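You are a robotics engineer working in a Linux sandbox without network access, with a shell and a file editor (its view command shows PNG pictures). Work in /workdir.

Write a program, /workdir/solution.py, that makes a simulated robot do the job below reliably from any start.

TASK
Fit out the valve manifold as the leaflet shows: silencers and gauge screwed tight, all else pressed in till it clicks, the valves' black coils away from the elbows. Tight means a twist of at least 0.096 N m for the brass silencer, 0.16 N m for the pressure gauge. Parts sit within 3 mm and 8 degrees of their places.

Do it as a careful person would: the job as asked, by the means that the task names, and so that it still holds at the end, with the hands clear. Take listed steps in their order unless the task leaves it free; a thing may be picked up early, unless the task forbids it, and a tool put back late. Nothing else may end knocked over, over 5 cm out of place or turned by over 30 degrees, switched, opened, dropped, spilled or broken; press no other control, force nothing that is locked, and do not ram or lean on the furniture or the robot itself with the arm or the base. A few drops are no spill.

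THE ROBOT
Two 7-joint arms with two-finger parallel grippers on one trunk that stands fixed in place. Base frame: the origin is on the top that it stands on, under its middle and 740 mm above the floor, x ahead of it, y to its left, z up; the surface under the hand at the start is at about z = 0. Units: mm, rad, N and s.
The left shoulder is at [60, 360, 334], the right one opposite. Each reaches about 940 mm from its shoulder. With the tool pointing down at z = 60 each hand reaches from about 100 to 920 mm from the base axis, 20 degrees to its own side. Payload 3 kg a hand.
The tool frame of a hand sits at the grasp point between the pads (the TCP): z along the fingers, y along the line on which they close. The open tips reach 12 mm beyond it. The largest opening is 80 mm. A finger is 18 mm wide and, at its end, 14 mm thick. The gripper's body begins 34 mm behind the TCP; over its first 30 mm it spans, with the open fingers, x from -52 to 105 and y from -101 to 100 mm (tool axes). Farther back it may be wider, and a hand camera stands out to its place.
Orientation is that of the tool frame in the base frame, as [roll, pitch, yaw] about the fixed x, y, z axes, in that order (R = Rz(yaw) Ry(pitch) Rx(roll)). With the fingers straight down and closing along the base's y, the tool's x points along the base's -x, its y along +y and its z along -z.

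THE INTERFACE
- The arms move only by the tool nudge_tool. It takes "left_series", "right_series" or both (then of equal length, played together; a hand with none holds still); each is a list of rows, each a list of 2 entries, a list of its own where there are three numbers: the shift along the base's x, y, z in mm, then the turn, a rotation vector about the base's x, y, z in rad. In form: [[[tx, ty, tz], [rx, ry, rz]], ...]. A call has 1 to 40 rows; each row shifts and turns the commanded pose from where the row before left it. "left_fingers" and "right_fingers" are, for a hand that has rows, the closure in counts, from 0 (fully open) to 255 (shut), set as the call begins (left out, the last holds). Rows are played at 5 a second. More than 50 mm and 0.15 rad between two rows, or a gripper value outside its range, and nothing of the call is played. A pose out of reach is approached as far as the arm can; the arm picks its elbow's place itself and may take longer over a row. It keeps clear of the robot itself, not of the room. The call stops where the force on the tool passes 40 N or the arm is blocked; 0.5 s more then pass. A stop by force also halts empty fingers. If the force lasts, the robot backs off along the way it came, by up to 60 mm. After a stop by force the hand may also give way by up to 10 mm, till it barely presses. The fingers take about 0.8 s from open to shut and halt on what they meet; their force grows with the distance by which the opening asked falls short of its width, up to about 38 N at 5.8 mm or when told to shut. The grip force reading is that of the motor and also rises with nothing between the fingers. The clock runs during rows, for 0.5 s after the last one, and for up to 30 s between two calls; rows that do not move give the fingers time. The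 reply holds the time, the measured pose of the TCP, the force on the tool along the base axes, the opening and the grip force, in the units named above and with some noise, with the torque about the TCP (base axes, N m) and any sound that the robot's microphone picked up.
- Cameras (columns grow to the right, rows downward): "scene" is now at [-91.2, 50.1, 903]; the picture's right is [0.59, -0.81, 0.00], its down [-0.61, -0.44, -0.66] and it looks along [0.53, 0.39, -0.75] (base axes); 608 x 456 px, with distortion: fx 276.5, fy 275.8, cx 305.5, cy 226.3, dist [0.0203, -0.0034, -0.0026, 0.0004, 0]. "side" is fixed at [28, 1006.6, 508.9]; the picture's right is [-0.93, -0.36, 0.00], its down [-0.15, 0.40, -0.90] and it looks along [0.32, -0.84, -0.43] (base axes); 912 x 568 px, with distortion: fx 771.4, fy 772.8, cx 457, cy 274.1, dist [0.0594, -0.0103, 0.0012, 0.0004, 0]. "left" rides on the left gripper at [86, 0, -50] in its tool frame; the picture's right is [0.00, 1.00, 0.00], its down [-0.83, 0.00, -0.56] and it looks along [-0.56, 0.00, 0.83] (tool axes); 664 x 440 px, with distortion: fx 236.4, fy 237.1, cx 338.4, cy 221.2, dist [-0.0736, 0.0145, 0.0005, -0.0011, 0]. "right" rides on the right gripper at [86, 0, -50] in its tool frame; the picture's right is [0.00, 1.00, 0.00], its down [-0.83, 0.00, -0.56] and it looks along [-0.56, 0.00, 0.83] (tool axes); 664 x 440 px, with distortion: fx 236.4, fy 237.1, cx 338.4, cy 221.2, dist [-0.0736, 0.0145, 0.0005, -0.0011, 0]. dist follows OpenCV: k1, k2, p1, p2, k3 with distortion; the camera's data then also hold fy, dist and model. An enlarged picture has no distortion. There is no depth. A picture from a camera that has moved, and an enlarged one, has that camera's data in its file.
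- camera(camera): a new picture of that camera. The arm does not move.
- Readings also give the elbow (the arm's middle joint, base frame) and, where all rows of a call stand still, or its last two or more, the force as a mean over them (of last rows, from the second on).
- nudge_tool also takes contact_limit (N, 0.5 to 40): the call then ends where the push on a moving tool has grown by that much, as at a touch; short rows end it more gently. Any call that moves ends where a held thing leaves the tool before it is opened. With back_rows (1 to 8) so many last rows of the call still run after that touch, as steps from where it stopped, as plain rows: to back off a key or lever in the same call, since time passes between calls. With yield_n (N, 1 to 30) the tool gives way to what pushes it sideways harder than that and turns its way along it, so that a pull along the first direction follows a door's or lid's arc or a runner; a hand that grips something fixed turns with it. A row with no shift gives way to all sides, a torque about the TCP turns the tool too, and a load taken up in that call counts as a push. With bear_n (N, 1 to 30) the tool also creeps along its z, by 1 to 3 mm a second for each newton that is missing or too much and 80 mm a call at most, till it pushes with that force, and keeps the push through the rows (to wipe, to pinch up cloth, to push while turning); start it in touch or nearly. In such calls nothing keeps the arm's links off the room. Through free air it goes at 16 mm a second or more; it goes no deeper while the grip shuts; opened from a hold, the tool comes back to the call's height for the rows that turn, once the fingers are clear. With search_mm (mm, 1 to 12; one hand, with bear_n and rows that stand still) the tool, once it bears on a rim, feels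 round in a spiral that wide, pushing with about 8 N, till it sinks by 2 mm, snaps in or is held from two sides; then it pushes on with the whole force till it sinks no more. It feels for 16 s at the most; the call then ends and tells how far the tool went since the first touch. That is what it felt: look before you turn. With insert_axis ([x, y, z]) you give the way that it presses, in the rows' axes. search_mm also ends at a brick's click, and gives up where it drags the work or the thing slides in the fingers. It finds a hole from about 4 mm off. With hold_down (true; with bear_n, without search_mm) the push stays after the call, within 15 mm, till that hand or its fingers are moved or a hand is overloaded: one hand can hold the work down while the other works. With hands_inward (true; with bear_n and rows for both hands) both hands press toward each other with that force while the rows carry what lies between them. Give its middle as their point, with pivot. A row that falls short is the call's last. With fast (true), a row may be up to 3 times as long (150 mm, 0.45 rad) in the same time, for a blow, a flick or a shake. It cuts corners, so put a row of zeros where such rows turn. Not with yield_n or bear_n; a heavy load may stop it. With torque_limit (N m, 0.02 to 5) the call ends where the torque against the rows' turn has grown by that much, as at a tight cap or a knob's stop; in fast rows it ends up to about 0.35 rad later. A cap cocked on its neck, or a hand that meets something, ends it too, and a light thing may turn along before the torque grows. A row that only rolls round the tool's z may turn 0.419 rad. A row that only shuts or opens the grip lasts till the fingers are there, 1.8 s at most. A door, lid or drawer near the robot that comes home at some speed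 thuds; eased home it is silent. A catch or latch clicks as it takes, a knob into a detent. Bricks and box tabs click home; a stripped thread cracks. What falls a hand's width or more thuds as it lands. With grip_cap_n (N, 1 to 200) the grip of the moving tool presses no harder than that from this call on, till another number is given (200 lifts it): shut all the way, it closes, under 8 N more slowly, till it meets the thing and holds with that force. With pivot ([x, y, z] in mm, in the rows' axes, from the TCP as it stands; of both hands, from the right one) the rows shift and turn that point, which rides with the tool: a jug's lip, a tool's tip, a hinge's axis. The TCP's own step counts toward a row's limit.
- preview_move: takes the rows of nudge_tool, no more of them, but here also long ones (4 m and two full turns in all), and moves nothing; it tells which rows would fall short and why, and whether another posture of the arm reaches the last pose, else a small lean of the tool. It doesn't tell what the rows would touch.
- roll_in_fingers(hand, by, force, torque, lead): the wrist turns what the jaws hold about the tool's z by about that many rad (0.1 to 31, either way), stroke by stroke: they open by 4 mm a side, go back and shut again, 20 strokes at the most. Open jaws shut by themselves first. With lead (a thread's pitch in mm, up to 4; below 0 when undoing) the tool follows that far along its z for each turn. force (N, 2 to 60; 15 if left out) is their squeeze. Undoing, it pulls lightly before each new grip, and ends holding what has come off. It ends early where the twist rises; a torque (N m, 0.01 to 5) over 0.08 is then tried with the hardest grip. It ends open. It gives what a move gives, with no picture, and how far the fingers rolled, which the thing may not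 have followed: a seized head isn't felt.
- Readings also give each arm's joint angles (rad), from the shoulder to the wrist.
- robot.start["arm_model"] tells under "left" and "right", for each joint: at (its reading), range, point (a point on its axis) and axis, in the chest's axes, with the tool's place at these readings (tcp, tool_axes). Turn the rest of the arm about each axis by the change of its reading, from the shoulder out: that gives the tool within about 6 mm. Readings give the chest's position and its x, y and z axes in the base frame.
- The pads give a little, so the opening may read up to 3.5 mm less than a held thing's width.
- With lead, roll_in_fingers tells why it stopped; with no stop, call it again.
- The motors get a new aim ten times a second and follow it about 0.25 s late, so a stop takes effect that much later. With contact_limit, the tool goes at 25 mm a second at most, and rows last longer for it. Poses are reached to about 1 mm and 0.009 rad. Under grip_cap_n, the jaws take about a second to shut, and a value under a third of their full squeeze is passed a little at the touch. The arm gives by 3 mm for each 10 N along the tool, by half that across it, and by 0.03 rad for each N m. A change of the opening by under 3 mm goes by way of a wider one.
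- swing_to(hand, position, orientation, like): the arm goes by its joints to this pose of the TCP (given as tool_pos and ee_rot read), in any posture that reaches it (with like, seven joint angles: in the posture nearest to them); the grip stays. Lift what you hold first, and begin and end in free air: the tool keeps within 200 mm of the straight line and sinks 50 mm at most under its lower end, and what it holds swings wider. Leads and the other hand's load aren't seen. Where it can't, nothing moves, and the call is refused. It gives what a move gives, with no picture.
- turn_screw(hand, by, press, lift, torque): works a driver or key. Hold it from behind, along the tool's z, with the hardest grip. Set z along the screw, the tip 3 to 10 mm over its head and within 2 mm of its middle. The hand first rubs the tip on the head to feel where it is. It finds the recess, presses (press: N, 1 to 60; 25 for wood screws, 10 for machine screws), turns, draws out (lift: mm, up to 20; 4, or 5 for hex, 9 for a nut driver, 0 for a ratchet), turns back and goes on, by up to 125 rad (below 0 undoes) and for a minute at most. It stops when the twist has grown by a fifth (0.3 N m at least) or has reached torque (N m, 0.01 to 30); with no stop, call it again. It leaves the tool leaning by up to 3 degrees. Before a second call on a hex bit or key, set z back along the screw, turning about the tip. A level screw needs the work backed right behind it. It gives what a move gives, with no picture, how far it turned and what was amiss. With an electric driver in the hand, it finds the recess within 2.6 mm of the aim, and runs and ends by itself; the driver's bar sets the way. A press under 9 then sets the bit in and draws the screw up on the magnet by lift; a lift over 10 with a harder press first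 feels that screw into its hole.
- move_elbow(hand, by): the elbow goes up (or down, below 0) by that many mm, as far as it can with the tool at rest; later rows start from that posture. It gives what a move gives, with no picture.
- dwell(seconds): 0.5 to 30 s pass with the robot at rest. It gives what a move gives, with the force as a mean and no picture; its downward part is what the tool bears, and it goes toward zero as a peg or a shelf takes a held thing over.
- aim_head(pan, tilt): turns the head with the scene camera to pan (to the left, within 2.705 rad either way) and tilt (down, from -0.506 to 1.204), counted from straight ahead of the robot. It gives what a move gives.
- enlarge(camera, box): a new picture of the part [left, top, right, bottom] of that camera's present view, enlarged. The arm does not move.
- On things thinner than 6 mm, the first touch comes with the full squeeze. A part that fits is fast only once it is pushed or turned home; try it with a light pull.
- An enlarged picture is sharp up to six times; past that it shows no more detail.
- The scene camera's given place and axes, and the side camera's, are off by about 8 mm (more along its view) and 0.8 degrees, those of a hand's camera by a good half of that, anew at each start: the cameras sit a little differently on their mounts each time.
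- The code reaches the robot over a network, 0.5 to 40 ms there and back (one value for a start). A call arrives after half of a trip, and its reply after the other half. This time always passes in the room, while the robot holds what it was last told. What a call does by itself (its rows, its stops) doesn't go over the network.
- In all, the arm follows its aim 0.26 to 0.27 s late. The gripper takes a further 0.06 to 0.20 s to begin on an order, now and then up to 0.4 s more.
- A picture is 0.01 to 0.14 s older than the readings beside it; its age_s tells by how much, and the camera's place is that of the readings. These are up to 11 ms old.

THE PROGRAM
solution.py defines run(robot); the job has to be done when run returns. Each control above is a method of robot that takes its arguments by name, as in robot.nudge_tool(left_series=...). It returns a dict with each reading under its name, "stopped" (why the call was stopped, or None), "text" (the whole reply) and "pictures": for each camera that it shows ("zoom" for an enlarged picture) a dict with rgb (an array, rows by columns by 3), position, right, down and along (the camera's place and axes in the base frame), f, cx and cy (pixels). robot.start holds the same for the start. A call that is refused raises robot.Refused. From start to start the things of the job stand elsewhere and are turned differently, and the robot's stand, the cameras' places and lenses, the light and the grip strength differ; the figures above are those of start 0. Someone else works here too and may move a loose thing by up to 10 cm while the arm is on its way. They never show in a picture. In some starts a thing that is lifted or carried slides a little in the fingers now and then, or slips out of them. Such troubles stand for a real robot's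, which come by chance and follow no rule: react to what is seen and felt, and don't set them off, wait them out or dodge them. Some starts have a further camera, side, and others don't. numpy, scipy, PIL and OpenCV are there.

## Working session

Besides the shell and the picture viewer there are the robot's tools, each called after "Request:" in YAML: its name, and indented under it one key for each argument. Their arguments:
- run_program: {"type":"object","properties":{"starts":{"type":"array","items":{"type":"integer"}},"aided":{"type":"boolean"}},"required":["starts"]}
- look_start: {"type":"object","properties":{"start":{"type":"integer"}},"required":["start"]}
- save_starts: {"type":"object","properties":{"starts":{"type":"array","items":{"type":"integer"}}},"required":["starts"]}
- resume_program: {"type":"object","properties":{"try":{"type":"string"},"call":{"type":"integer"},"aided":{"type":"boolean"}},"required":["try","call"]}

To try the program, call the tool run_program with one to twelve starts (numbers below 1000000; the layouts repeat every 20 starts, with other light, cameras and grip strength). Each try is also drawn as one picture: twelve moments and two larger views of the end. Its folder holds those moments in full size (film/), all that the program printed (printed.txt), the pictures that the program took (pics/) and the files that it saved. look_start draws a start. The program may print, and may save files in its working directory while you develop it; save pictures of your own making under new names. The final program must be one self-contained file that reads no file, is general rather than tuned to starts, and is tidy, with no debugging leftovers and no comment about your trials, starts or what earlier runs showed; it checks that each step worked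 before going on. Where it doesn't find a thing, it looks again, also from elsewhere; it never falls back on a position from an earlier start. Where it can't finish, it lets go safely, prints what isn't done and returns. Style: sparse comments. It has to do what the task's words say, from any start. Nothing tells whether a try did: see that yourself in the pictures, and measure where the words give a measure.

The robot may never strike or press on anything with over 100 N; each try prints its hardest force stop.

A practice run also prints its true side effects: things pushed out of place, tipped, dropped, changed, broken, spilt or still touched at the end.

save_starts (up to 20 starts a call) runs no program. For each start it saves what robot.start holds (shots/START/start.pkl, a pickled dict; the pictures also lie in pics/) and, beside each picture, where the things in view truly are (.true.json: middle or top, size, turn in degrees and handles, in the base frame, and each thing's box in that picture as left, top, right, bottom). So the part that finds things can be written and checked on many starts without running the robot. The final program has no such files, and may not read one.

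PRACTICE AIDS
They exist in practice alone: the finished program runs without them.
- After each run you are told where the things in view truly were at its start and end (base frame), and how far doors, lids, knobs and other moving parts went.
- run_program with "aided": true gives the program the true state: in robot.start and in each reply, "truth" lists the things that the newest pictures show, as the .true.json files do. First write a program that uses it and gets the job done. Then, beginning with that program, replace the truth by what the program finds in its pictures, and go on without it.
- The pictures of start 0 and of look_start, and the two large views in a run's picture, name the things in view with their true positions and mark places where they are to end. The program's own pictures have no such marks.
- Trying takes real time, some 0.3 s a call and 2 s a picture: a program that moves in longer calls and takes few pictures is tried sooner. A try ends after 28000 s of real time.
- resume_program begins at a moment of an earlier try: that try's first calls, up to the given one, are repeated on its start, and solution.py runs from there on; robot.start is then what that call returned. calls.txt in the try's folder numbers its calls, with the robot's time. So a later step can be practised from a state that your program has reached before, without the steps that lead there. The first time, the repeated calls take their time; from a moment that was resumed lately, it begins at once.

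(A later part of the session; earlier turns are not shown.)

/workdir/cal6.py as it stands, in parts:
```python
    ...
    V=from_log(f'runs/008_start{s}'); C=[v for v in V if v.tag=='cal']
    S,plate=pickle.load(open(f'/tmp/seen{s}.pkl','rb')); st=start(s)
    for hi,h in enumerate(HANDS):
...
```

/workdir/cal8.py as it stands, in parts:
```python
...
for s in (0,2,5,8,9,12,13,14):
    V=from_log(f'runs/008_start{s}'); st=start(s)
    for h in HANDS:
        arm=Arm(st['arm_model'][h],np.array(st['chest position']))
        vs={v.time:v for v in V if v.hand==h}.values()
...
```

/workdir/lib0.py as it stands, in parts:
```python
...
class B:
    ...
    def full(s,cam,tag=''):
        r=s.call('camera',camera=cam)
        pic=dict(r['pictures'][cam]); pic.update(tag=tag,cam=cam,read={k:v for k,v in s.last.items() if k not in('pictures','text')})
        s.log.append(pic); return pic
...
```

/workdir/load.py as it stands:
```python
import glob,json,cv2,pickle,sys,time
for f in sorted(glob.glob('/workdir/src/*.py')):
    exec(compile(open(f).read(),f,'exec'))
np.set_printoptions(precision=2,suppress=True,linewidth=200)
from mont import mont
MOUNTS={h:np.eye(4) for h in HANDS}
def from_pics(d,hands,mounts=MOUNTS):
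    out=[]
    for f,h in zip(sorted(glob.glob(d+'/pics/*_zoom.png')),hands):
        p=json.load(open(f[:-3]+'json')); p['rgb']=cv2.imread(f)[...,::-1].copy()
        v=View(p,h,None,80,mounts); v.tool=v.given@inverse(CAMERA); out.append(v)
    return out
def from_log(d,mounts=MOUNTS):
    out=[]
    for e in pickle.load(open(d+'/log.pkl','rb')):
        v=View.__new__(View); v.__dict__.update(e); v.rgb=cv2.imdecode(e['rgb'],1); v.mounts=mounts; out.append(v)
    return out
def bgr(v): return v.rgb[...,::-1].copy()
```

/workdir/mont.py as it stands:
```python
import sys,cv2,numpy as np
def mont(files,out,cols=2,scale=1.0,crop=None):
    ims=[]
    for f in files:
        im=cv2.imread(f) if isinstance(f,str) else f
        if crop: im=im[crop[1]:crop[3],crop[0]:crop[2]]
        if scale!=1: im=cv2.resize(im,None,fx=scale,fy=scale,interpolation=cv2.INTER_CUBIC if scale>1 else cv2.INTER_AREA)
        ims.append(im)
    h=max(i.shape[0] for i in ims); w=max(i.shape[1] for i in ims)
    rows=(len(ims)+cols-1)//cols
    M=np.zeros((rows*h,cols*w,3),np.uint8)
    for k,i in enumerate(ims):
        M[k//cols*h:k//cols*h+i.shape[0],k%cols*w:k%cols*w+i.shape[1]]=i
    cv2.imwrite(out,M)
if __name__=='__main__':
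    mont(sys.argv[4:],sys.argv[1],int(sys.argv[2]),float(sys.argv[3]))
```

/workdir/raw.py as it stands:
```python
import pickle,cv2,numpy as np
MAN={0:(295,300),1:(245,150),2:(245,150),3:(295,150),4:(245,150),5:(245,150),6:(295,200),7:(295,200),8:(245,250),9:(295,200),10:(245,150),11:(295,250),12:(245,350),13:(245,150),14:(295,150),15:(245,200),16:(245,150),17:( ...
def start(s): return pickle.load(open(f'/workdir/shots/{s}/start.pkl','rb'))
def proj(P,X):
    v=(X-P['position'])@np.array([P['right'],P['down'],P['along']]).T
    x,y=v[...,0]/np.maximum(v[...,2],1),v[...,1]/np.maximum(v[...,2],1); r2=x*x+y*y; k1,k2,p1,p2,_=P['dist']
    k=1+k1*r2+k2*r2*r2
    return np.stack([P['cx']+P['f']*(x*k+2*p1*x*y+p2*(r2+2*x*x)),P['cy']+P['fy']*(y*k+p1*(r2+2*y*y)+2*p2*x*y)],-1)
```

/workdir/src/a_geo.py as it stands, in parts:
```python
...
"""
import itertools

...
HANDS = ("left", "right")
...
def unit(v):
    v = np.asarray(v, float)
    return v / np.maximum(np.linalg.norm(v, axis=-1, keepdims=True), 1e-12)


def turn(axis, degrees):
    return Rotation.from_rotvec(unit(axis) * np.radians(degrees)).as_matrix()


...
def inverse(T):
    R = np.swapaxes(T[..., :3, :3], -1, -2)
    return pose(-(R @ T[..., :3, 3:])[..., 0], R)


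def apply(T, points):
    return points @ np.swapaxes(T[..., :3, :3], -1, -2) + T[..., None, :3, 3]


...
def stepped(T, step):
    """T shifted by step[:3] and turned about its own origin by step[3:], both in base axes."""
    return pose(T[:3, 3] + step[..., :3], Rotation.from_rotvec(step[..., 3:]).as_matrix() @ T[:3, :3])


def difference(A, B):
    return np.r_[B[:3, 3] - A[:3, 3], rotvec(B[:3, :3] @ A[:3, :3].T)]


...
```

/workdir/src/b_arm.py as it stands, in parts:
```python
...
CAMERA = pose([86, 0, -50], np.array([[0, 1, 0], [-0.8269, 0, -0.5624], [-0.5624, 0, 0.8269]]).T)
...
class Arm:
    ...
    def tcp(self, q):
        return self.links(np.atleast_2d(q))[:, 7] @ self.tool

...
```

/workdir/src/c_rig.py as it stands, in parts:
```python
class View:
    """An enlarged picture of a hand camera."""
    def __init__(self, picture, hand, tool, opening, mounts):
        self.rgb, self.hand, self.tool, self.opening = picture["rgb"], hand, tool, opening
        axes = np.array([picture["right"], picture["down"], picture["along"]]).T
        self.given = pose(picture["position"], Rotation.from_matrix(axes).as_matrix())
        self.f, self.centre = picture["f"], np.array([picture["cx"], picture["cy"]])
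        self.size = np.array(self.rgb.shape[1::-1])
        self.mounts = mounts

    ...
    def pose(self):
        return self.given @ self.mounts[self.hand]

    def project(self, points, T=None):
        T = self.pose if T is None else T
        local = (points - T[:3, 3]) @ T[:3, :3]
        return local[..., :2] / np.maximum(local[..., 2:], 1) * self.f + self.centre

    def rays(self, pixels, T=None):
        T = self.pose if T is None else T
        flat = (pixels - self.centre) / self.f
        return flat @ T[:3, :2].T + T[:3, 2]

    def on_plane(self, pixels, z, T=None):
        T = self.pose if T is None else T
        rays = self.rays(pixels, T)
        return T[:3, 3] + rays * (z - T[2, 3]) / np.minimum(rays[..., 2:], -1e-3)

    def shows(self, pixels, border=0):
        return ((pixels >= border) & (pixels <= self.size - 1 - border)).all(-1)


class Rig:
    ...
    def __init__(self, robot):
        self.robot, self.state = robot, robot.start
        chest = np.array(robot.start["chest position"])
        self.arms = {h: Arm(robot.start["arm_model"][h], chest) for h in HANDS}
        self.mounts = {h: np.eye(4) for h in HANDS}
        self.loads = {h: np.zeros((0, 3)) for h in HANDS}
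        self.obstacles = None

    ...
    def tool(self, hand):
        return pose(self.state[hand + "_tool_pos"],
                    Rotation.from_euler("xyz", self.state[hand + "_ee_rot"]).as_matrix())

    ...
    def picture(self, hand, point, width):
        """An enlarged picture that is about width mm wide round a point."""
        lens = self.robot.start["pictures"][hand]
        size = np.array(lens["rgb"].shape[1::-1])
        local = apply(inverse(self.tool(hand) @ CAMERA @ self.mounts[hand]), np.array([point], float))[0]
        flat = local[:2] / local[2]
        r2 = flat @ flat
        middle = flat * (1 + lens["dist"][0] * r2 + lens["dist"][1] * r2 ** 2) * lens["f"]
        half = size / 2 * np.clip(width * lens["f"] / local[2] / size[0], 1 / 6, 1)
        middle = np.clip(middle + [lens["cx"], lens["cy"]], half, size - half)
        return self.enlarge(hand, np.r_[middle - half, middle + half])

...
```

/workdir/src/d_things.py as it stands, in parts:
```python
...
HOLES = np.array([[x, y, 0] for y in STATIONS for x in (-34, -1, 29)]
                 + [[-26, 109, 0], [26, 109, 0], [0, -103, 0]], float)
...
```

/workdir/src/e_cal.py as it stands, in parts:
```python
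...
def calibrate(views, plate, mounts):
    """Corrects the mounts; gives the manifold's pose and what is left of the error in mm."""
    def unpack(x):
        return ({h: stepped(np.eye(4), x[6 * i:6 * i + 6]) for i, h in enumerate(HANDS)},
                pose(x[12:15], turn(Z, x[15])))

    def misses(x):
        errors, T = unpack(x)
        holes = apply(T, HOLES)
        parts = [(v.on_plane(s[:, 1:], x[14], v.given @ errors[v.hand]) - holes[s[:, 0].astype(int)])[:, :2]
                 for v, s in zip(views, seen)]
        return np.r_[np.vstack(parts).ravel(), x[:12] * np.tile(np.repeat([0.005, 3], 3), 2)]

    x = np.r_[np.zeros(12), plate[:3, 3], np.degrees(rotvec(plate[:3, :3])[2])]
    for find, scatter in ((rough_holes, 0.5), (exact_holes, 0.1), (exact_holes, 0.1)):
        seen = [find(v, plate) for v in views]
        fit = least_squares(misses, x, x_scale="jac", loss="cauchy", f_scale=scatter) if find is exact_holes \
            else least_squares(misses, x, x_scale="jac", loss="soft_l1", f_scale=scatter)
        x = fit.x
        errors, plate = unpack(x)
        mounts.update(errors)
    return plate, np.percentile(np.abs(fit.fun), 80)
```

```bash
cd /workdir; cat > cal9.py <<'E'
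from load import *
from raw import MAN,start
res={}
for s in (0,2,5,8,9,12,13,14):
    V=from_log(f'runs/008_start{s}'); C=[v for v in V if v.tag=='cal']
    S,plate=pickle.load(open(f'/tmp/seen{s}.pkl','rb')); st=start(s)
    arms={h:Arm(st['arm_model'][h],np.array(st['chest position'])) for h in HANDS}
    for w in((0,0),(1,0),(0,1),(.5,0),(.25,.2),(.33,.33),(.5,.25)):
        P=[]
        for v in C:
            h=v.hand
            P.append(stepped(v.tool,w[0]*difference(v.tool,v.given@inverse(CAMERA))+w[1]*difference(v.tool,arms[h].tcp(v.q[HANDS.index(h)])[0]))@CAMERA)
        def f(x):
            E={h:stepped(np.eye(4),x[6*i:6*i+6]) for i,h in enumerate(HANDS)}; H=apply(pose(x[12:15],turn(Z,x[15])),HOLES)
            return np.concatenate([(v.on_plane(o[:,1:],x[14],p@E[v.hand])-H[o[:,0].astype(int)])[:,:2].ravel() for v,o,p in zip(C,S,P)])
        r=least_squares(f,np.r_[np.zeros(12),plate[:3,3],0],x_scale='jac'); x=r.x
        res.setdefault(w,[]).append([*(x[12:]-[MAN[s][0]+5,MAN[s][1],26,0]),r.fun.std()])
for w,r in res.items(): print(w); print(np.array(r).T)
E
python3 cal9.py
```

```text
(0, 0)
[[ 0.08  0.02 -0.12 -0.06  0.11 -0.07  0.   -0.  ]
 [-0.04 -0.05  0.02 -0.06 -0.04 -0.03  0.11 -0.1 ]
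 [ 0.54  0.1  -0.25 -0.07  0.46  0.93 -0.25  0.32]
 [ 0.56 -0.21 -0.04  0.07  0.26  0.61 -0.11 -0.15]
 [ 0.09  0.13  0.14  0.14  0.11  0.17  0.11  0.14]]
(1, 0)
[[ 0.01  0.36 -0.13 -0.06 -0.06 -0.76 -0.03 -0.17]
 [-0.18 -0.08  0.34 -0.65  0.15  0.71  0.29 -0.66]
 [ 1.22  0.23  0.45  1.03  1.64 -0.07 -0.11  1.37]
 [ 0.2   0.59  0.27 -0.2  -0.01  0.29 -0.23 -0.1 ]
 [ 0.15  0.2   0.17  0.22  0.13  0.27  0.14  0.18]]
(0, 1)
[[ 0.19  0.29 -0.13  0.07  0.04 -0.22 -0.29 -0.39]
 [ 0.18 -0.28 -0.03 -0.22  0.05 -0.07  0.26  0.04]
 [-0.34  1.39  0.08  0.17 -0.46  0.89 -0.97 -0.88]
 [-0.55 -1.68  0.11 -0.65  0.6  -0.37  0.42  0.2 ]
 [ 0.32  0.45  0.35  0.47  0.31  0.35  0.37  0.41]]
(0.5, 0)
[[ 0.04  0.19 -0.13 -0.06  0.02 -0.41 -0.01 -0.09]
 [-0.11 -0.07  0.18 -0.35  0.06  0.34  0.2  -0.38]
 [ 0.88  0.16  0.1   0.48  1.05  0.43 -0.18  0.84]
 [ 0.38  0.19  0.11 -0.07  0.12  0.44 -0.17 -0.13]
 [ 0.1   0.09  0.13  0.15  0.09  0.19  0.09  0.13]]
(0.25, 0.2)
[[ 0.08  0.16 -0.12 -0.03  0.05 -0.27 -0.06 -0.12]
 [-0.03 -0.11  0.09 -0.24  0.03  0.15  0.19 -0.21]
 [ 0.53  0.38 -0.01  0.25  0.57  0.66 -0.36  0.34]
 [ 0.25 -0.32  0.06 -0.14  0.26  0.33 -0.03 -0.07]
 [ 0.1   0.11  0.13  0.17  0.12  0.18  0.12  0.14]]
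(0.33, 0.33)
[[ 0.09  0.22 -0.13 -0.02  0.03 -0.35 -0.1  -0.18]
 [-0.01 -0.14  0.11 -0.31  0.05  0.2   0.22 -0.24]
 [ 0.47  0.56  0.09  0.37  0.54  0.57 -0.45  0.26]
 [ 0.08 -0.45  0.11 -0.26  0.28  0.17  0.03 -0.01]
 [ 0.13  0.16  0.16  0.22  0.14  0.21  0.16  0.17]]
(0.5, 0.25)
[[ 0.07  0.26 -0.13 -0.03  0.   -0.45 -0.09 -0.18]
 [-0.05 -0.13  0.17 -0.39  0.08  0.33  0.24 -0.35]
 [ 0.65  0.48  0.18  0.54  0.82  0.41 -0.36  0.54]
 [ 0.1  -0.2   0.15 -0.24  0.21  0.19 -0.04 -0.03]
 [ 0.12  0.15  0.15  0.21  0.12  0.21  0.14  0.15]]
```

```bash
cd /workdir
python3 - <<'E'
s=open('src/c_rig.py').read()
s=s.replace('''        axes = np.array([picture["right"], picture["down"], picture["along"]]).T
        self.given = pose(picture["position"], Rotation.from_matrix(axes).as_matrix())
''','')
s=s.replace("return self.given @ self.mounts[self.hand]","return self.tool @ self.mounts[self.hand]")
s=s.replace("self.mounts = {h: np.eye(4) for h in HANDS}","self.mounts = {h: CAMERA for h in HANDS}")
s=s.replace("self.tool(hand) @ CAMERA @ self.mounts[hand]","self.tool(hand) @ self.mounts[hand]")
open('src/c_rig.py','w').write(s)
s=open('src/e_cal.py').read()
s=s.replace("{h: stepped(np.eye(4), x[6 * i:6 * i + 6])","{h: stepped(CAMERA, x[6 * i:6 * i + 6])").replace("v.given @ errors","v.tool @ errors")
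s=s.replace('''        fit = least_squares(misses, x, x_scale="jac", loss="cauchy", f_scale=scatter) if find is exact_holes \\
            else least_squares(misses, x, x_scale="jac", loss="soft_l1", f_scale=scatter)
''','''        fit = least_squares(misses, x, x_scale="jac", loss="soft_l1", f_scale=scatter)
''').replace("(exact_holes, 0.1), (exact_holes, 0.1)","(exact_holes, 0.3), (exact_holes, 0.3)")
s=s.replace("np.repeat([0.005, 3], 3), 2)]","np.repeat([0.05, 20], 3), 2),\n                     x[14] - PLATE_HEIGHT]")
open('src/e_cal.py','w').write(s)
s=open('load.py').read()
s=s.replace("MOUNTS={h:np.eye(4) for h in HANDS}","MOUNTS={h:CAMERA for h in HANDS}")
s=s.replace("v=View(p,h,None,80,mounts); v.tool=v.given@inverse(CAMERA)","v=View(p,h,None,80,mounts); v.tool=pose(p['position'],Rotation.from_matrix(np.array([p['right'],p['down'],p['along']]).T).as_matrix())@inverse(CAMERA)")
s+='''
def draw(im,v,solid,T,others=(),col=(0,255,0)):
    p,n,m=outline(solid,T,v,others,3)
    for x,y in v.project(apply(T,p)): cv2.circle(im,(int(x*16),int(y*16)),10,col,-1,cv2.LINE_AA,4)
    return im
def crop(im,v,p,mm,size=300):
    c=v.project(np.array(p,float)); s=v.f/np.linalg.norm(v.pose[:3,3]-p)*mm/size
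    return cv2.warpAffine(im,np.array([[s,0,c[0]-s*size/2],[0,s,c[1]-s*size/2]]),(size,size),flags=cv2.INTER_LINEAR|cv2.WARP_INVERSE_MAP)
'''
open('load.py','w').write(s)
E
cat > src/d_things.py <<'E'


# ---------------------------------------------------------------- the things of the job

PLATE_HEIGHT = 26.0
STATIONS = (63, 27, -9, -45)
HOLES = np.array([[x, y, 0] for y in STATIONS for x in (-34, -1, 29)]
                 + [[-26, 109, 0], [26, 109, 0], [0, -103, 0]], float)
BORES = np.array([4.2, 4.7, 3.2] * 4 + [5.1, 5.1, 6.7])
CHAMFER = [1.0, 1.2]


def ring(radius, z, n=24):
    angles = np.arange(n) * 2 * np.pi / n
    return np.c_[radius * np.cos(angles), radius * np.sin(angles), np.full(n, float(z))]


def rod(radius, low, high, bevels=(0, 0), n=24):
    return np.unique(np.vstack([ring(radius - bevels[0], low, n), ring(radius, low + bevels[0], n),
                                ring(radius, high - bevels[1], n), ring(radius - bevels[1], high, n)]), axis=0)


def block(low, high, bevel=0.0):
    return np.unique([corner for axis in np.eye(3) for corner in itertools.product(
        *zip(low + bevel * (1 - axis), high - bevel * (1 - axis)))], axis=0)


class Solid:
    """Convex pieces, each of one material, in the thing's own frame."""

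    def __init__(self, *pieces):
        self.materials = np.array([material for material, _ in pieces])
        self.corners = [corners for _, corners in pieces]
        self.planes = [np.unique(ConvexHull(c).equations.round(5), axis=0) for c in self.corners]

    def depths(self, eyes, rays):
        """How many ray lengths ahead each piece is met."""
        met = []
        for planes in self.planes:
            slope = rays @ planes[:, :3].T + 1e-12
            t = -(eyes @ planes[:, :3].T + planes[:, 3]) / slope
            enter, leave = np.where(slope < 0, t, -np.inf).max(-1), np.where(slope > 0, t, np.inf).min(-1)
            met.append(np.where((enter < leave) & (leave > 0), enter, np.inf))
        return np.array(met)


def sample(image, pixels):
    flat = pixels.reshape(len(pixels), -1, 2).astype(np.float32)
    values = cv2.remap(image, flat, None, cv2.INTER_LINEAR, borderMode=cv2.BORDER_REPLICATE)
    return values.reshape(pixels.shape[:-1] + image.shape[2:])


def depths(solid, T, view, pixels):
    camera = inverse(T) @ view.pose
    return solid.depths(camera[:3, 3], view.rays(pixels, camera))


def outline(solid, T, view, others=(), spacing=5):
    """Points on the visible rims of a solid, their outward normals in the picture, and their pieces."""
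    points, normals, pieces = [], [], []
    for k, corners in enumerate(solid.corners):
        pixels = view.project(apply(T, corners))
        hull = cv2.convexHull(pixels.astype(np.float32), returnPoints=False)[:, 0]
        hull = np.r_[hull, hull[0]]
        edges = np.diff(pixels[hull], axis=0)
        way = np.r_[0, np.cumsum(np.linalg.norm(edges, axis=1))]
        at = np.arange(spacing / 2, min(way[-1], 1500 * spacing), spacing)
        points.append(np.transpose([np.interp(at, way, c) for c in corners[hull].T]))
        normals.append(unit(edges[np.searchsorted(way, at) - 1])[:, ::-1] * [1, -1])
        pieces.append(np.full(len(at), k))
    points, normals, pieces = np.vstack(points), np.vstack(normals), np.concatenate(pieces)
    pixels = view.project(apply(T, points))
    both = np.array([pixels - normals, pixels + 1.5 * normals])
    inner, outer = np.moveaxis(depths(solid, T, view, both), 1, 0)
    near = inner[pieces, np.arange(len(pieces))]
    alike = np.isfinite(outer.min(0)) & (solid.materials[outer.argmin(0)] == solid.materials[pieces])
    shown = view.shows(pixels, 4) & np.isfinite(near) & (near <= inner.min(0) + 0.05) & ~alike
    for other, U in others:
        shown &= depths(other, U, view, both).min((0, 1)) > near - 2
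    return points[shown], normals[shown], pieces[shown]
E
cat > shape.py <<'E'
from load import *
V=from_pics('runs/006_start2',['left']*6+['right']*10+['left']*7+['right']*40)
plate,err=calibrate(V[:16],pose([250,150,26]),MOUNTS); print(plate[:3,3],err)
E3=from_log('runs/007_start3',{h:CAMERA for h in HANDS}); M3=E3[0].mounts
print(calibrate([v for v in E3 if v.tag=='cal'],pose([300,150,26]),M3)[0][:3,3])
V+=[v for v in E3 if v.tag=='valve']
A=np.array
def valve(p): return Solid(('c',block(A([p[0],-p[1],0]),A([p[2],p[1],p[3]]),.6)),('k',block(A([p[2],-p[7],p[8]]),A([p[4],p[7],p[5]]),.8)),('s',rod(4.5,-p[6],0,(1,0))),('s',rod(3,-p[6],0,(1,0))+[30,0,0]))
def blank(p): return Solid(('c',block(A([p[0],-p[1],0]),A([p[2],p[1],p[3]]),.6)),('s',rod(p[4],-p[6],0,(1,0))),('s',rod(p[5],-p[6],0,(1,0))+[30,0,0]))
def elbow(p): return Solid(('g',rod(p[0],0,p[1],(0.3,p[2]))),('g',rod(p[3],-p[4],0,(1,0))),('g',rod(p[5],0,p[6])@turn(Y,-90).T+[0,0,p[7]]),('b',rod(p[8],p[6],p[9],(.3,.3))@turn(Y,-90).T+[0,0,p[7]]))
def plug(p): return Solid(('r',rod(p[0],0,p[1])),('r',rod(p[2],p[1],p[3],(.3,p[6]))),('r',rod(p[4],-p[5],0,(1,0))))
def sil(p): return Solid(('b',rod(p[0],p[1],p[2],(0,p[3]))),('b',rod(p[4],0,p[1],(.3,.3),n=6)),('b',rod(p[5],-p[6],0,(.7,0))))
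def gauge(p): return Solid(('k',rod(p[0],p[1],p[2],(p[3],p[3]),48)),('b',rod(p[4],0,p[1],(.3,0),n=6)),('b',rod(p[5],-p[6],0,(.7,0))),('w',rod(p[7],p[2]-1,p[2]+.1,n=48)))
def at(c,yaw,mid,R=np.eye(3)):
    R=turn(Z,yaw)@R; return pose(A(c)-R@A(mid),R)
def lying(c,az,mid,roll=0): return at(c,az,mid,turn(Y,90)@turn(Z,roll))
J={'valve':(valve,[-13,9,24,34,43,41,12,9,0],[((16,17,18),at([373,436,27],138,[15,0,15])),((20,21,22),at([308,374,27],86,[15,0,15]))]),
'blank':(blank,[-13,9,43,18,4.5,3,12],[((23,24,25,26),at([328,169,15],165,[15,0,3],turn(X,180)))]),
'elbow':(elbow,[7,26,2,4,12,6,11,18,6,13],[((27,28,29,30),at([291,-123,19],146,[-3,0,7])),((31,32),at([498,-115,19],77,[-3,0,7]))]),
'plug':(plug,[7,18,8,22,4,12,1],[((34,35,23),lying([317,105,7.5],187,[0,0,5]))]),
'sil':(sil,[9,6,36,2,10.4,4.8,10],[((36,37,38,39),at([409,-122,23],-94,[0,0,13])),((40,41,42),lying([346,-50,9],212,[0,0,13],30))]),
'gauge':(gauge,[21,12,32,1,9.8,6.5,11,19],[((43,44,45,46),lying([313,4,21],211,[0,0,10.5],30))])}
if __name__=='__main__':
  ims=[]
  for n,(b,p,L) in J.items():
    for ks,T in L:
        for k in ks[:3]: ims.append(crop(draw(bgr(V[k]),V[k],b(p),T),V[k],apply(T,A([[10*(n in('valve','blank')),0,10.]]))[0],75,220))
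  mont(ims,'v/a.png',6)
E
python3 shape.py
```

```text
[250.15 149.99  26.84] 0.29682240620027756
[299.99 150.09  25.77]
```

View /workdir/v/a.png

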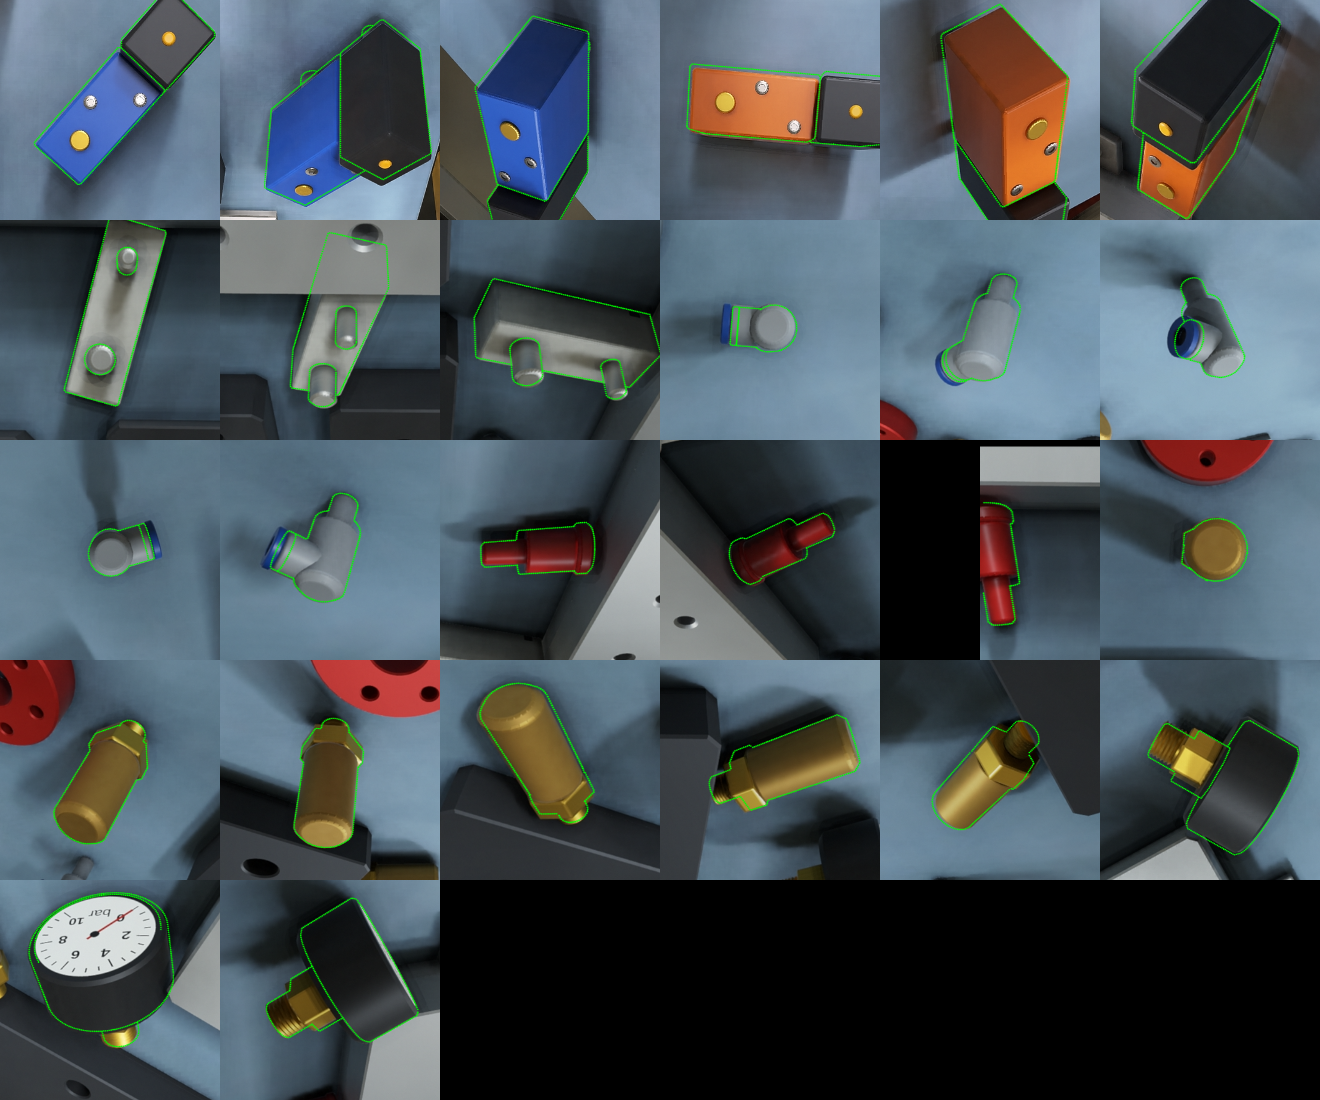

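```bash
cd /workdir; cat >> src/d_things.py <<'E'


def find_edges(view, pixels, normals, reach):
    """Where, along each normal and within about reach pixels, the colour changes, and how surely."""
    steps = np.arange(-2 * reach - 2, 2 * reach + 2.1, 0.5)
    profile = np.log(sample(view.smooth, pixels[:, None] + steps[:, None] * normals[:, None]) + 14)
    light = profile.mean(2, keepdims=True)
    change = np.linalg.norm(np.gradient(profile - 0.72 * light, axis=1), axis=2) * 2
    merit = change * np.exp(-0.5 * (steps / reach) ** 2)
    peak = (change >= np.roll(change, 1, 1)) & (change > np.roll(change, -1, 1))
    k = np.clip((merit * peak).argmax(1), 1, len(steps) - 2)
    a, b, c = (change[np.arange(len(k)), k + i] for i in (-1, 0, 1))
    offsets = steps[k] + np.clip(0.25 * (a - c) / np.minimum(a - 2 * b + c, -1e-6), -0.5, 0.5)
    return offsets, np.clip((b - 0.008) / 0.03, 0, 1) * (np.abs(offsets) < 2 * reach)
E
python3 - <<'E'
s=open('/workdir/src/c_rig.py').read()
s=s.replace('''    def project(self''','''    @functools.cached_property
    def smooth(self):
        return cv2.GaussianBlur(self.rgb.astype(np.float32), (0, 0), 0.8)

    def scale(self, point):
        """Pixels to the millimetre at a point."""
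        return self.f / max((point - self.pose[:3, 3]) @ self.pose[:3, 2], 1)

    def project(self''')
open('/workdir/src/c_rig.py','w').write(s)
s=open('/workdir/src/a_geo.py').read()
s=s.replace("import itertools","import functools\nimport itertools")
open('/workdir/src/a_geo.py','w').write(s)
E
cat > shape2.py <<'E'
from shape import *
J['elbow'][1][6]=13.5; J['elbow'][1][9]=16
J['valve'][2].append(((47,48,49,50),at([376,332,9],114,[15,0,15],turn(X,float(sys.argv[1])))))
PL=[(Solid(('m',block(A([-48,-130,-26]),A([48,130,0])))),pose([250,150,26])),(Solid(('h',block(A([-42,-108,0]),A([42,108,20])))),pose([410,34,0])),(Solid(('h',block(A([-42,-108,0]),A([42,108,20])))),pose([405,275,0]))]
ims=[]
for n,(b,p0,L) in J.items():
    p=np.array(p0,float); Ts=[T for _,T in L]; nv=sum(len(k) for k,_ in L); off=np.zeros((nv,2))
    for reach in(1.2,0.8,0.5,0.4,0.3,0.3):
        obs=[]; S=b(p)
        for j,(ks,_) in enumerate(L):
            for k in ks:
                v=V[k]; P,N,pc=outline(S,Ts[j],v,PL if k<47 else [],4); sc=v.scale(Ts[j][:3,3])
                px=v.project(apply(Ts[j],P))+off[len(obs)]*sc; d,w=find_edges(v,px,N,reach*sc)
                obs.append((j,v,px+d[:,None]*N,w,pc,sc,N))
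        def f(x):
            S=b(x[:len(p)]); U=[stepped(T,x[len(p)+6*j:][:6]) for j,T in enumerate(Ts)]; o=x[-2*nv:].reshape(-1,2); r=[]
            for i,(j,v,e,w,pc,sc,N) in enumerate(obs):
                for k in np.unique(pc):
                    c=v.project(apply(U[j],S.corners[k]))+o[i]*sc; m=pc==k
                    r.append(((N[m]@c.T).max(1)-(N[m]*e[m]).sum(1))/sc*w[m])
            return np.concatenate(r+[o.ravel()*1.0,(x[:len(p)]-p0)*0.15,x[len(p):-2*nv]*0.05])
        s=least_squares(f,np.r_[p,np.zeros(6*len(Ts)),off.ravel()],x_scale='jac',loss='cauchy',f_scale=reach/3,max_nfev=8); x=s.x
        Ts=[stepped(T,x[len(p)+6*j:][:6]) for j,T in enumerate(Ts)]; p=x[:len(p)]; off=x[-2*nv:].reshape(-1,2)
    print(n,p,np.median(np.abs(s.fun)).round(3),off.std().round(2))
    for T,(ks,_) in zip(Ts,L):
        print('   ',T[:3,3],T[:3,2],'low',min(apply(T,c)[:,2].min() for c in b(p).corners).round(2))
        for k in ks[:3]: ims.append(crop(draw(bgr(V[k]),V[k],b(p),T),V[k],apply(T,A([[14*(n in('valve','blank')),0,10.]]))[0],75,220))
mont(ims,'v/a.png',6)
E
time python3 shape2.py 90
```

```text
[250.15 149.99  26.84] 0.29682240620027756
[299.99 150.09  25.77]Traceback (most recent call last):
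  File "/workdir/shape2.py", line 12, in <module>
    v=V[k]; P,N,pc=outline(S,Ts[j],v,PL if k<47 else [],4); sc=v.scale(Ts[j][:3,3])
      ~^^^
IndexError: list index out of range

real	0m7.351s
user	0m6.736s
sys	0m0.216s
```

View /workdir/v/a.png

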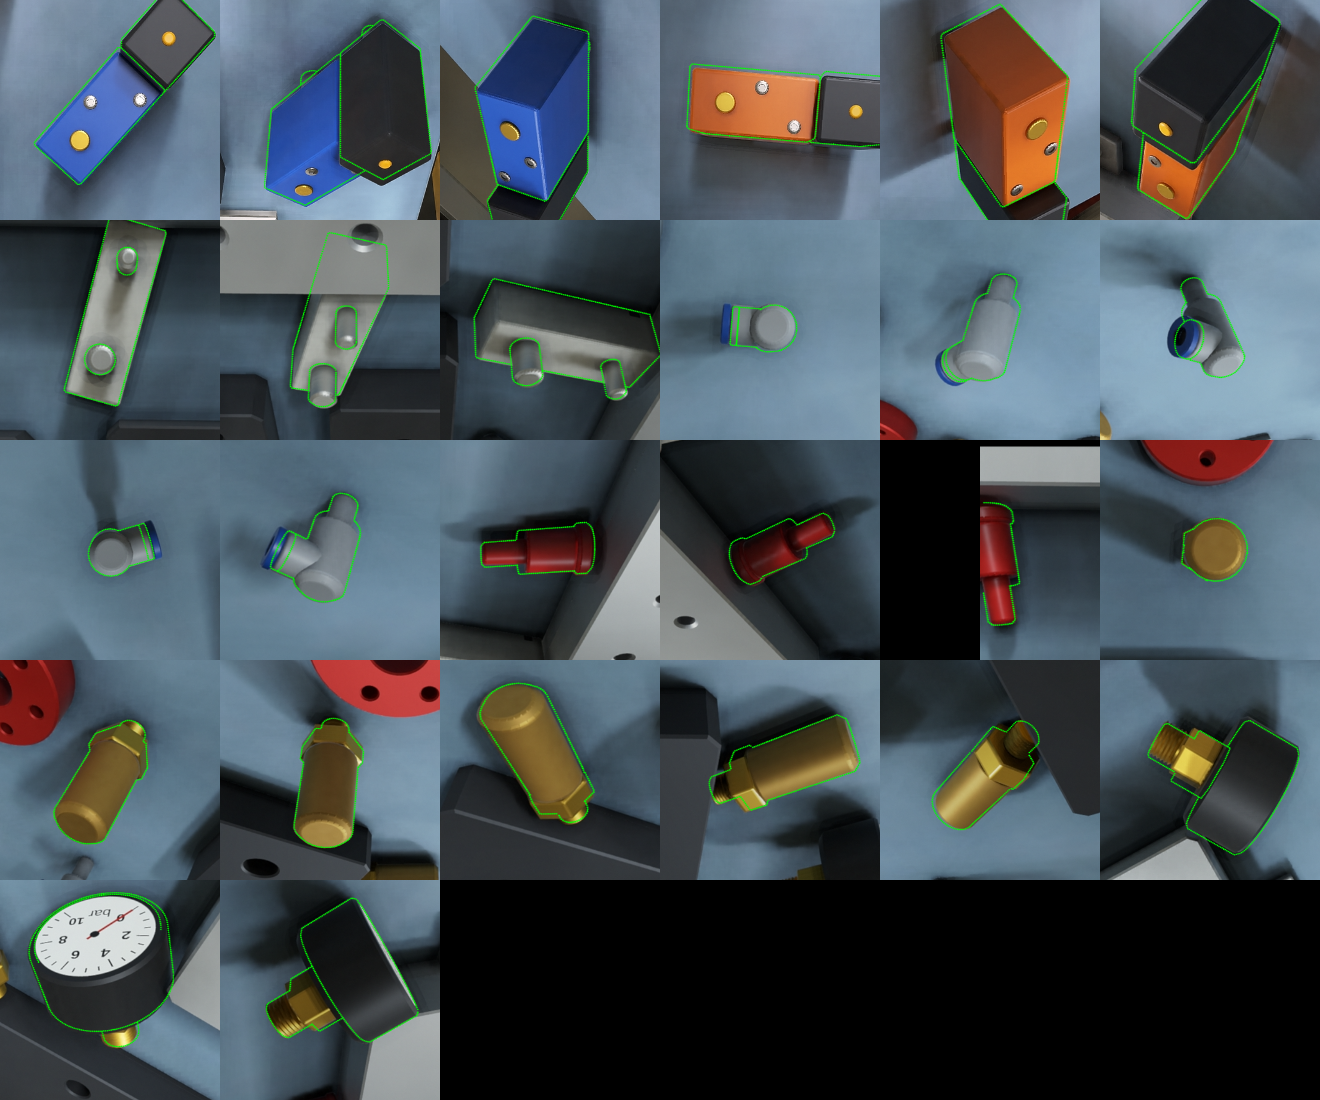

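```bash
cd /workdir; sed -i "s/(((47,48,49,50),at/((tuple(range(47,len(V))),at/" shape2.py; time python3 shape2.py 90
```

```text
[250.15 149.99  26.84] 0.29682240620027756
[299.99 150.09  25.77]
valve [-12.61   8.83  23.03  33.81  42.89  41.57  11.72   8.82   0.05] 0.046 0.43
    [384.32 426.    12.52] [ 0.   -0.01  1.  ] low 0.78
    [307.55 358.48  12.78] [0.01 0.   1.  ] low 1.0
    [368.24 312.31   9.  ] [0.91 0.4  0.  ] low 0.16
blank [-12.98   9.05  42.75  17.81   4.47   2.98  12.17] 0.047 0.45
    [342.2  165.83  18.84] [ 0.  0. -1.] low 1.01
elbow [ 6.98 23.99  2.09  3.99 14.16  6.16 12.96 15.89  6.19 15.44] 0.048 0.21
    [ 289.14 -121.68   14.35] [-0.  0.  1.] low 0.18
    [ 498.66 -112.11   14.57] [-0.01  0.    1.  ] low 0.39
plug [ 7.07 17.6   8.1  21.62  3.78 11.67  0.65] 0.06 0.17
    [322.23 105.72   7.09] [-0.99 -0.14  0.06] low 0.04
sil [ 8.89  7.59 37.3   1.54 10.27  4.62  8.87] 0.076 1.11
    [ 410.86 -121.77    9.34] [ 0. -0.  1.] low 0.46
    [357.65 -42.67   9.84] [-0.84 -0.54 -0.01] low 0.47
gauge [21.08 11.86 34.23  2.02  9.    6.48  9.41 18.39] 0.068 0.49
    [324.76  10.21  20.62] [-0.86 -0.51 -0.01] low -0.64
real	0m45.090s
user	1m0.320s
sys	0m0.358s
```

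View /workdir/v/a.png

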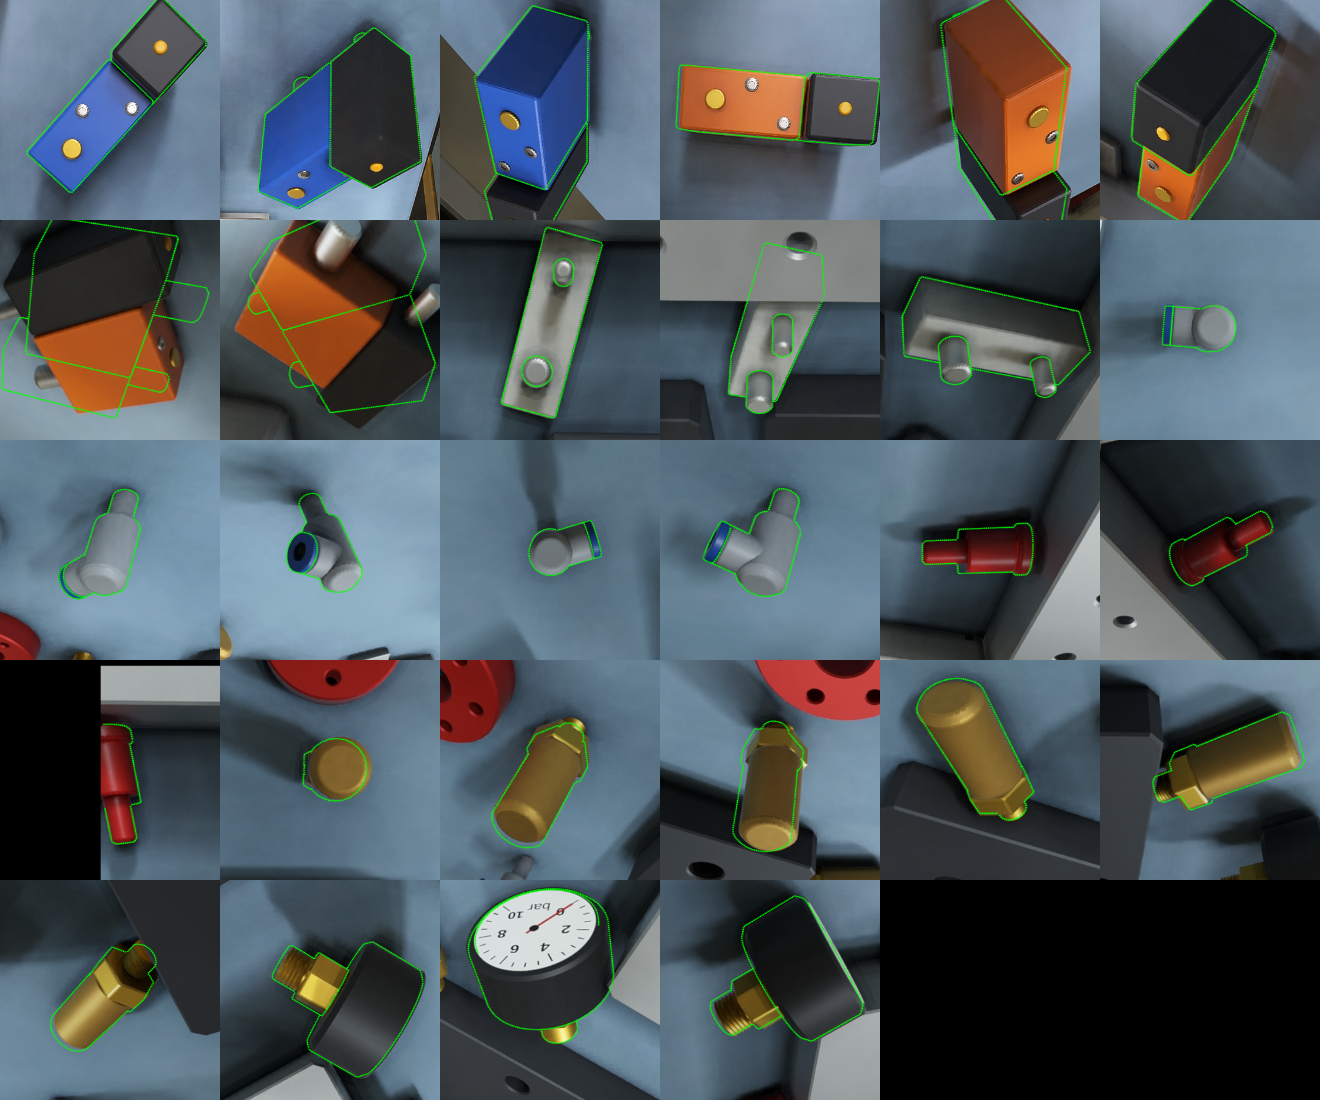

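```bash
cd /workdir; cat > t4.py <<'E'
from load import *
V=from_log('runs/008_start9'); S=[v for v in V if v.tag=='sweep']
mont([bgr(v) for v in S],'v/b.png',4,0.5)
E
python3 t4.py
```

```text
(no output)
```

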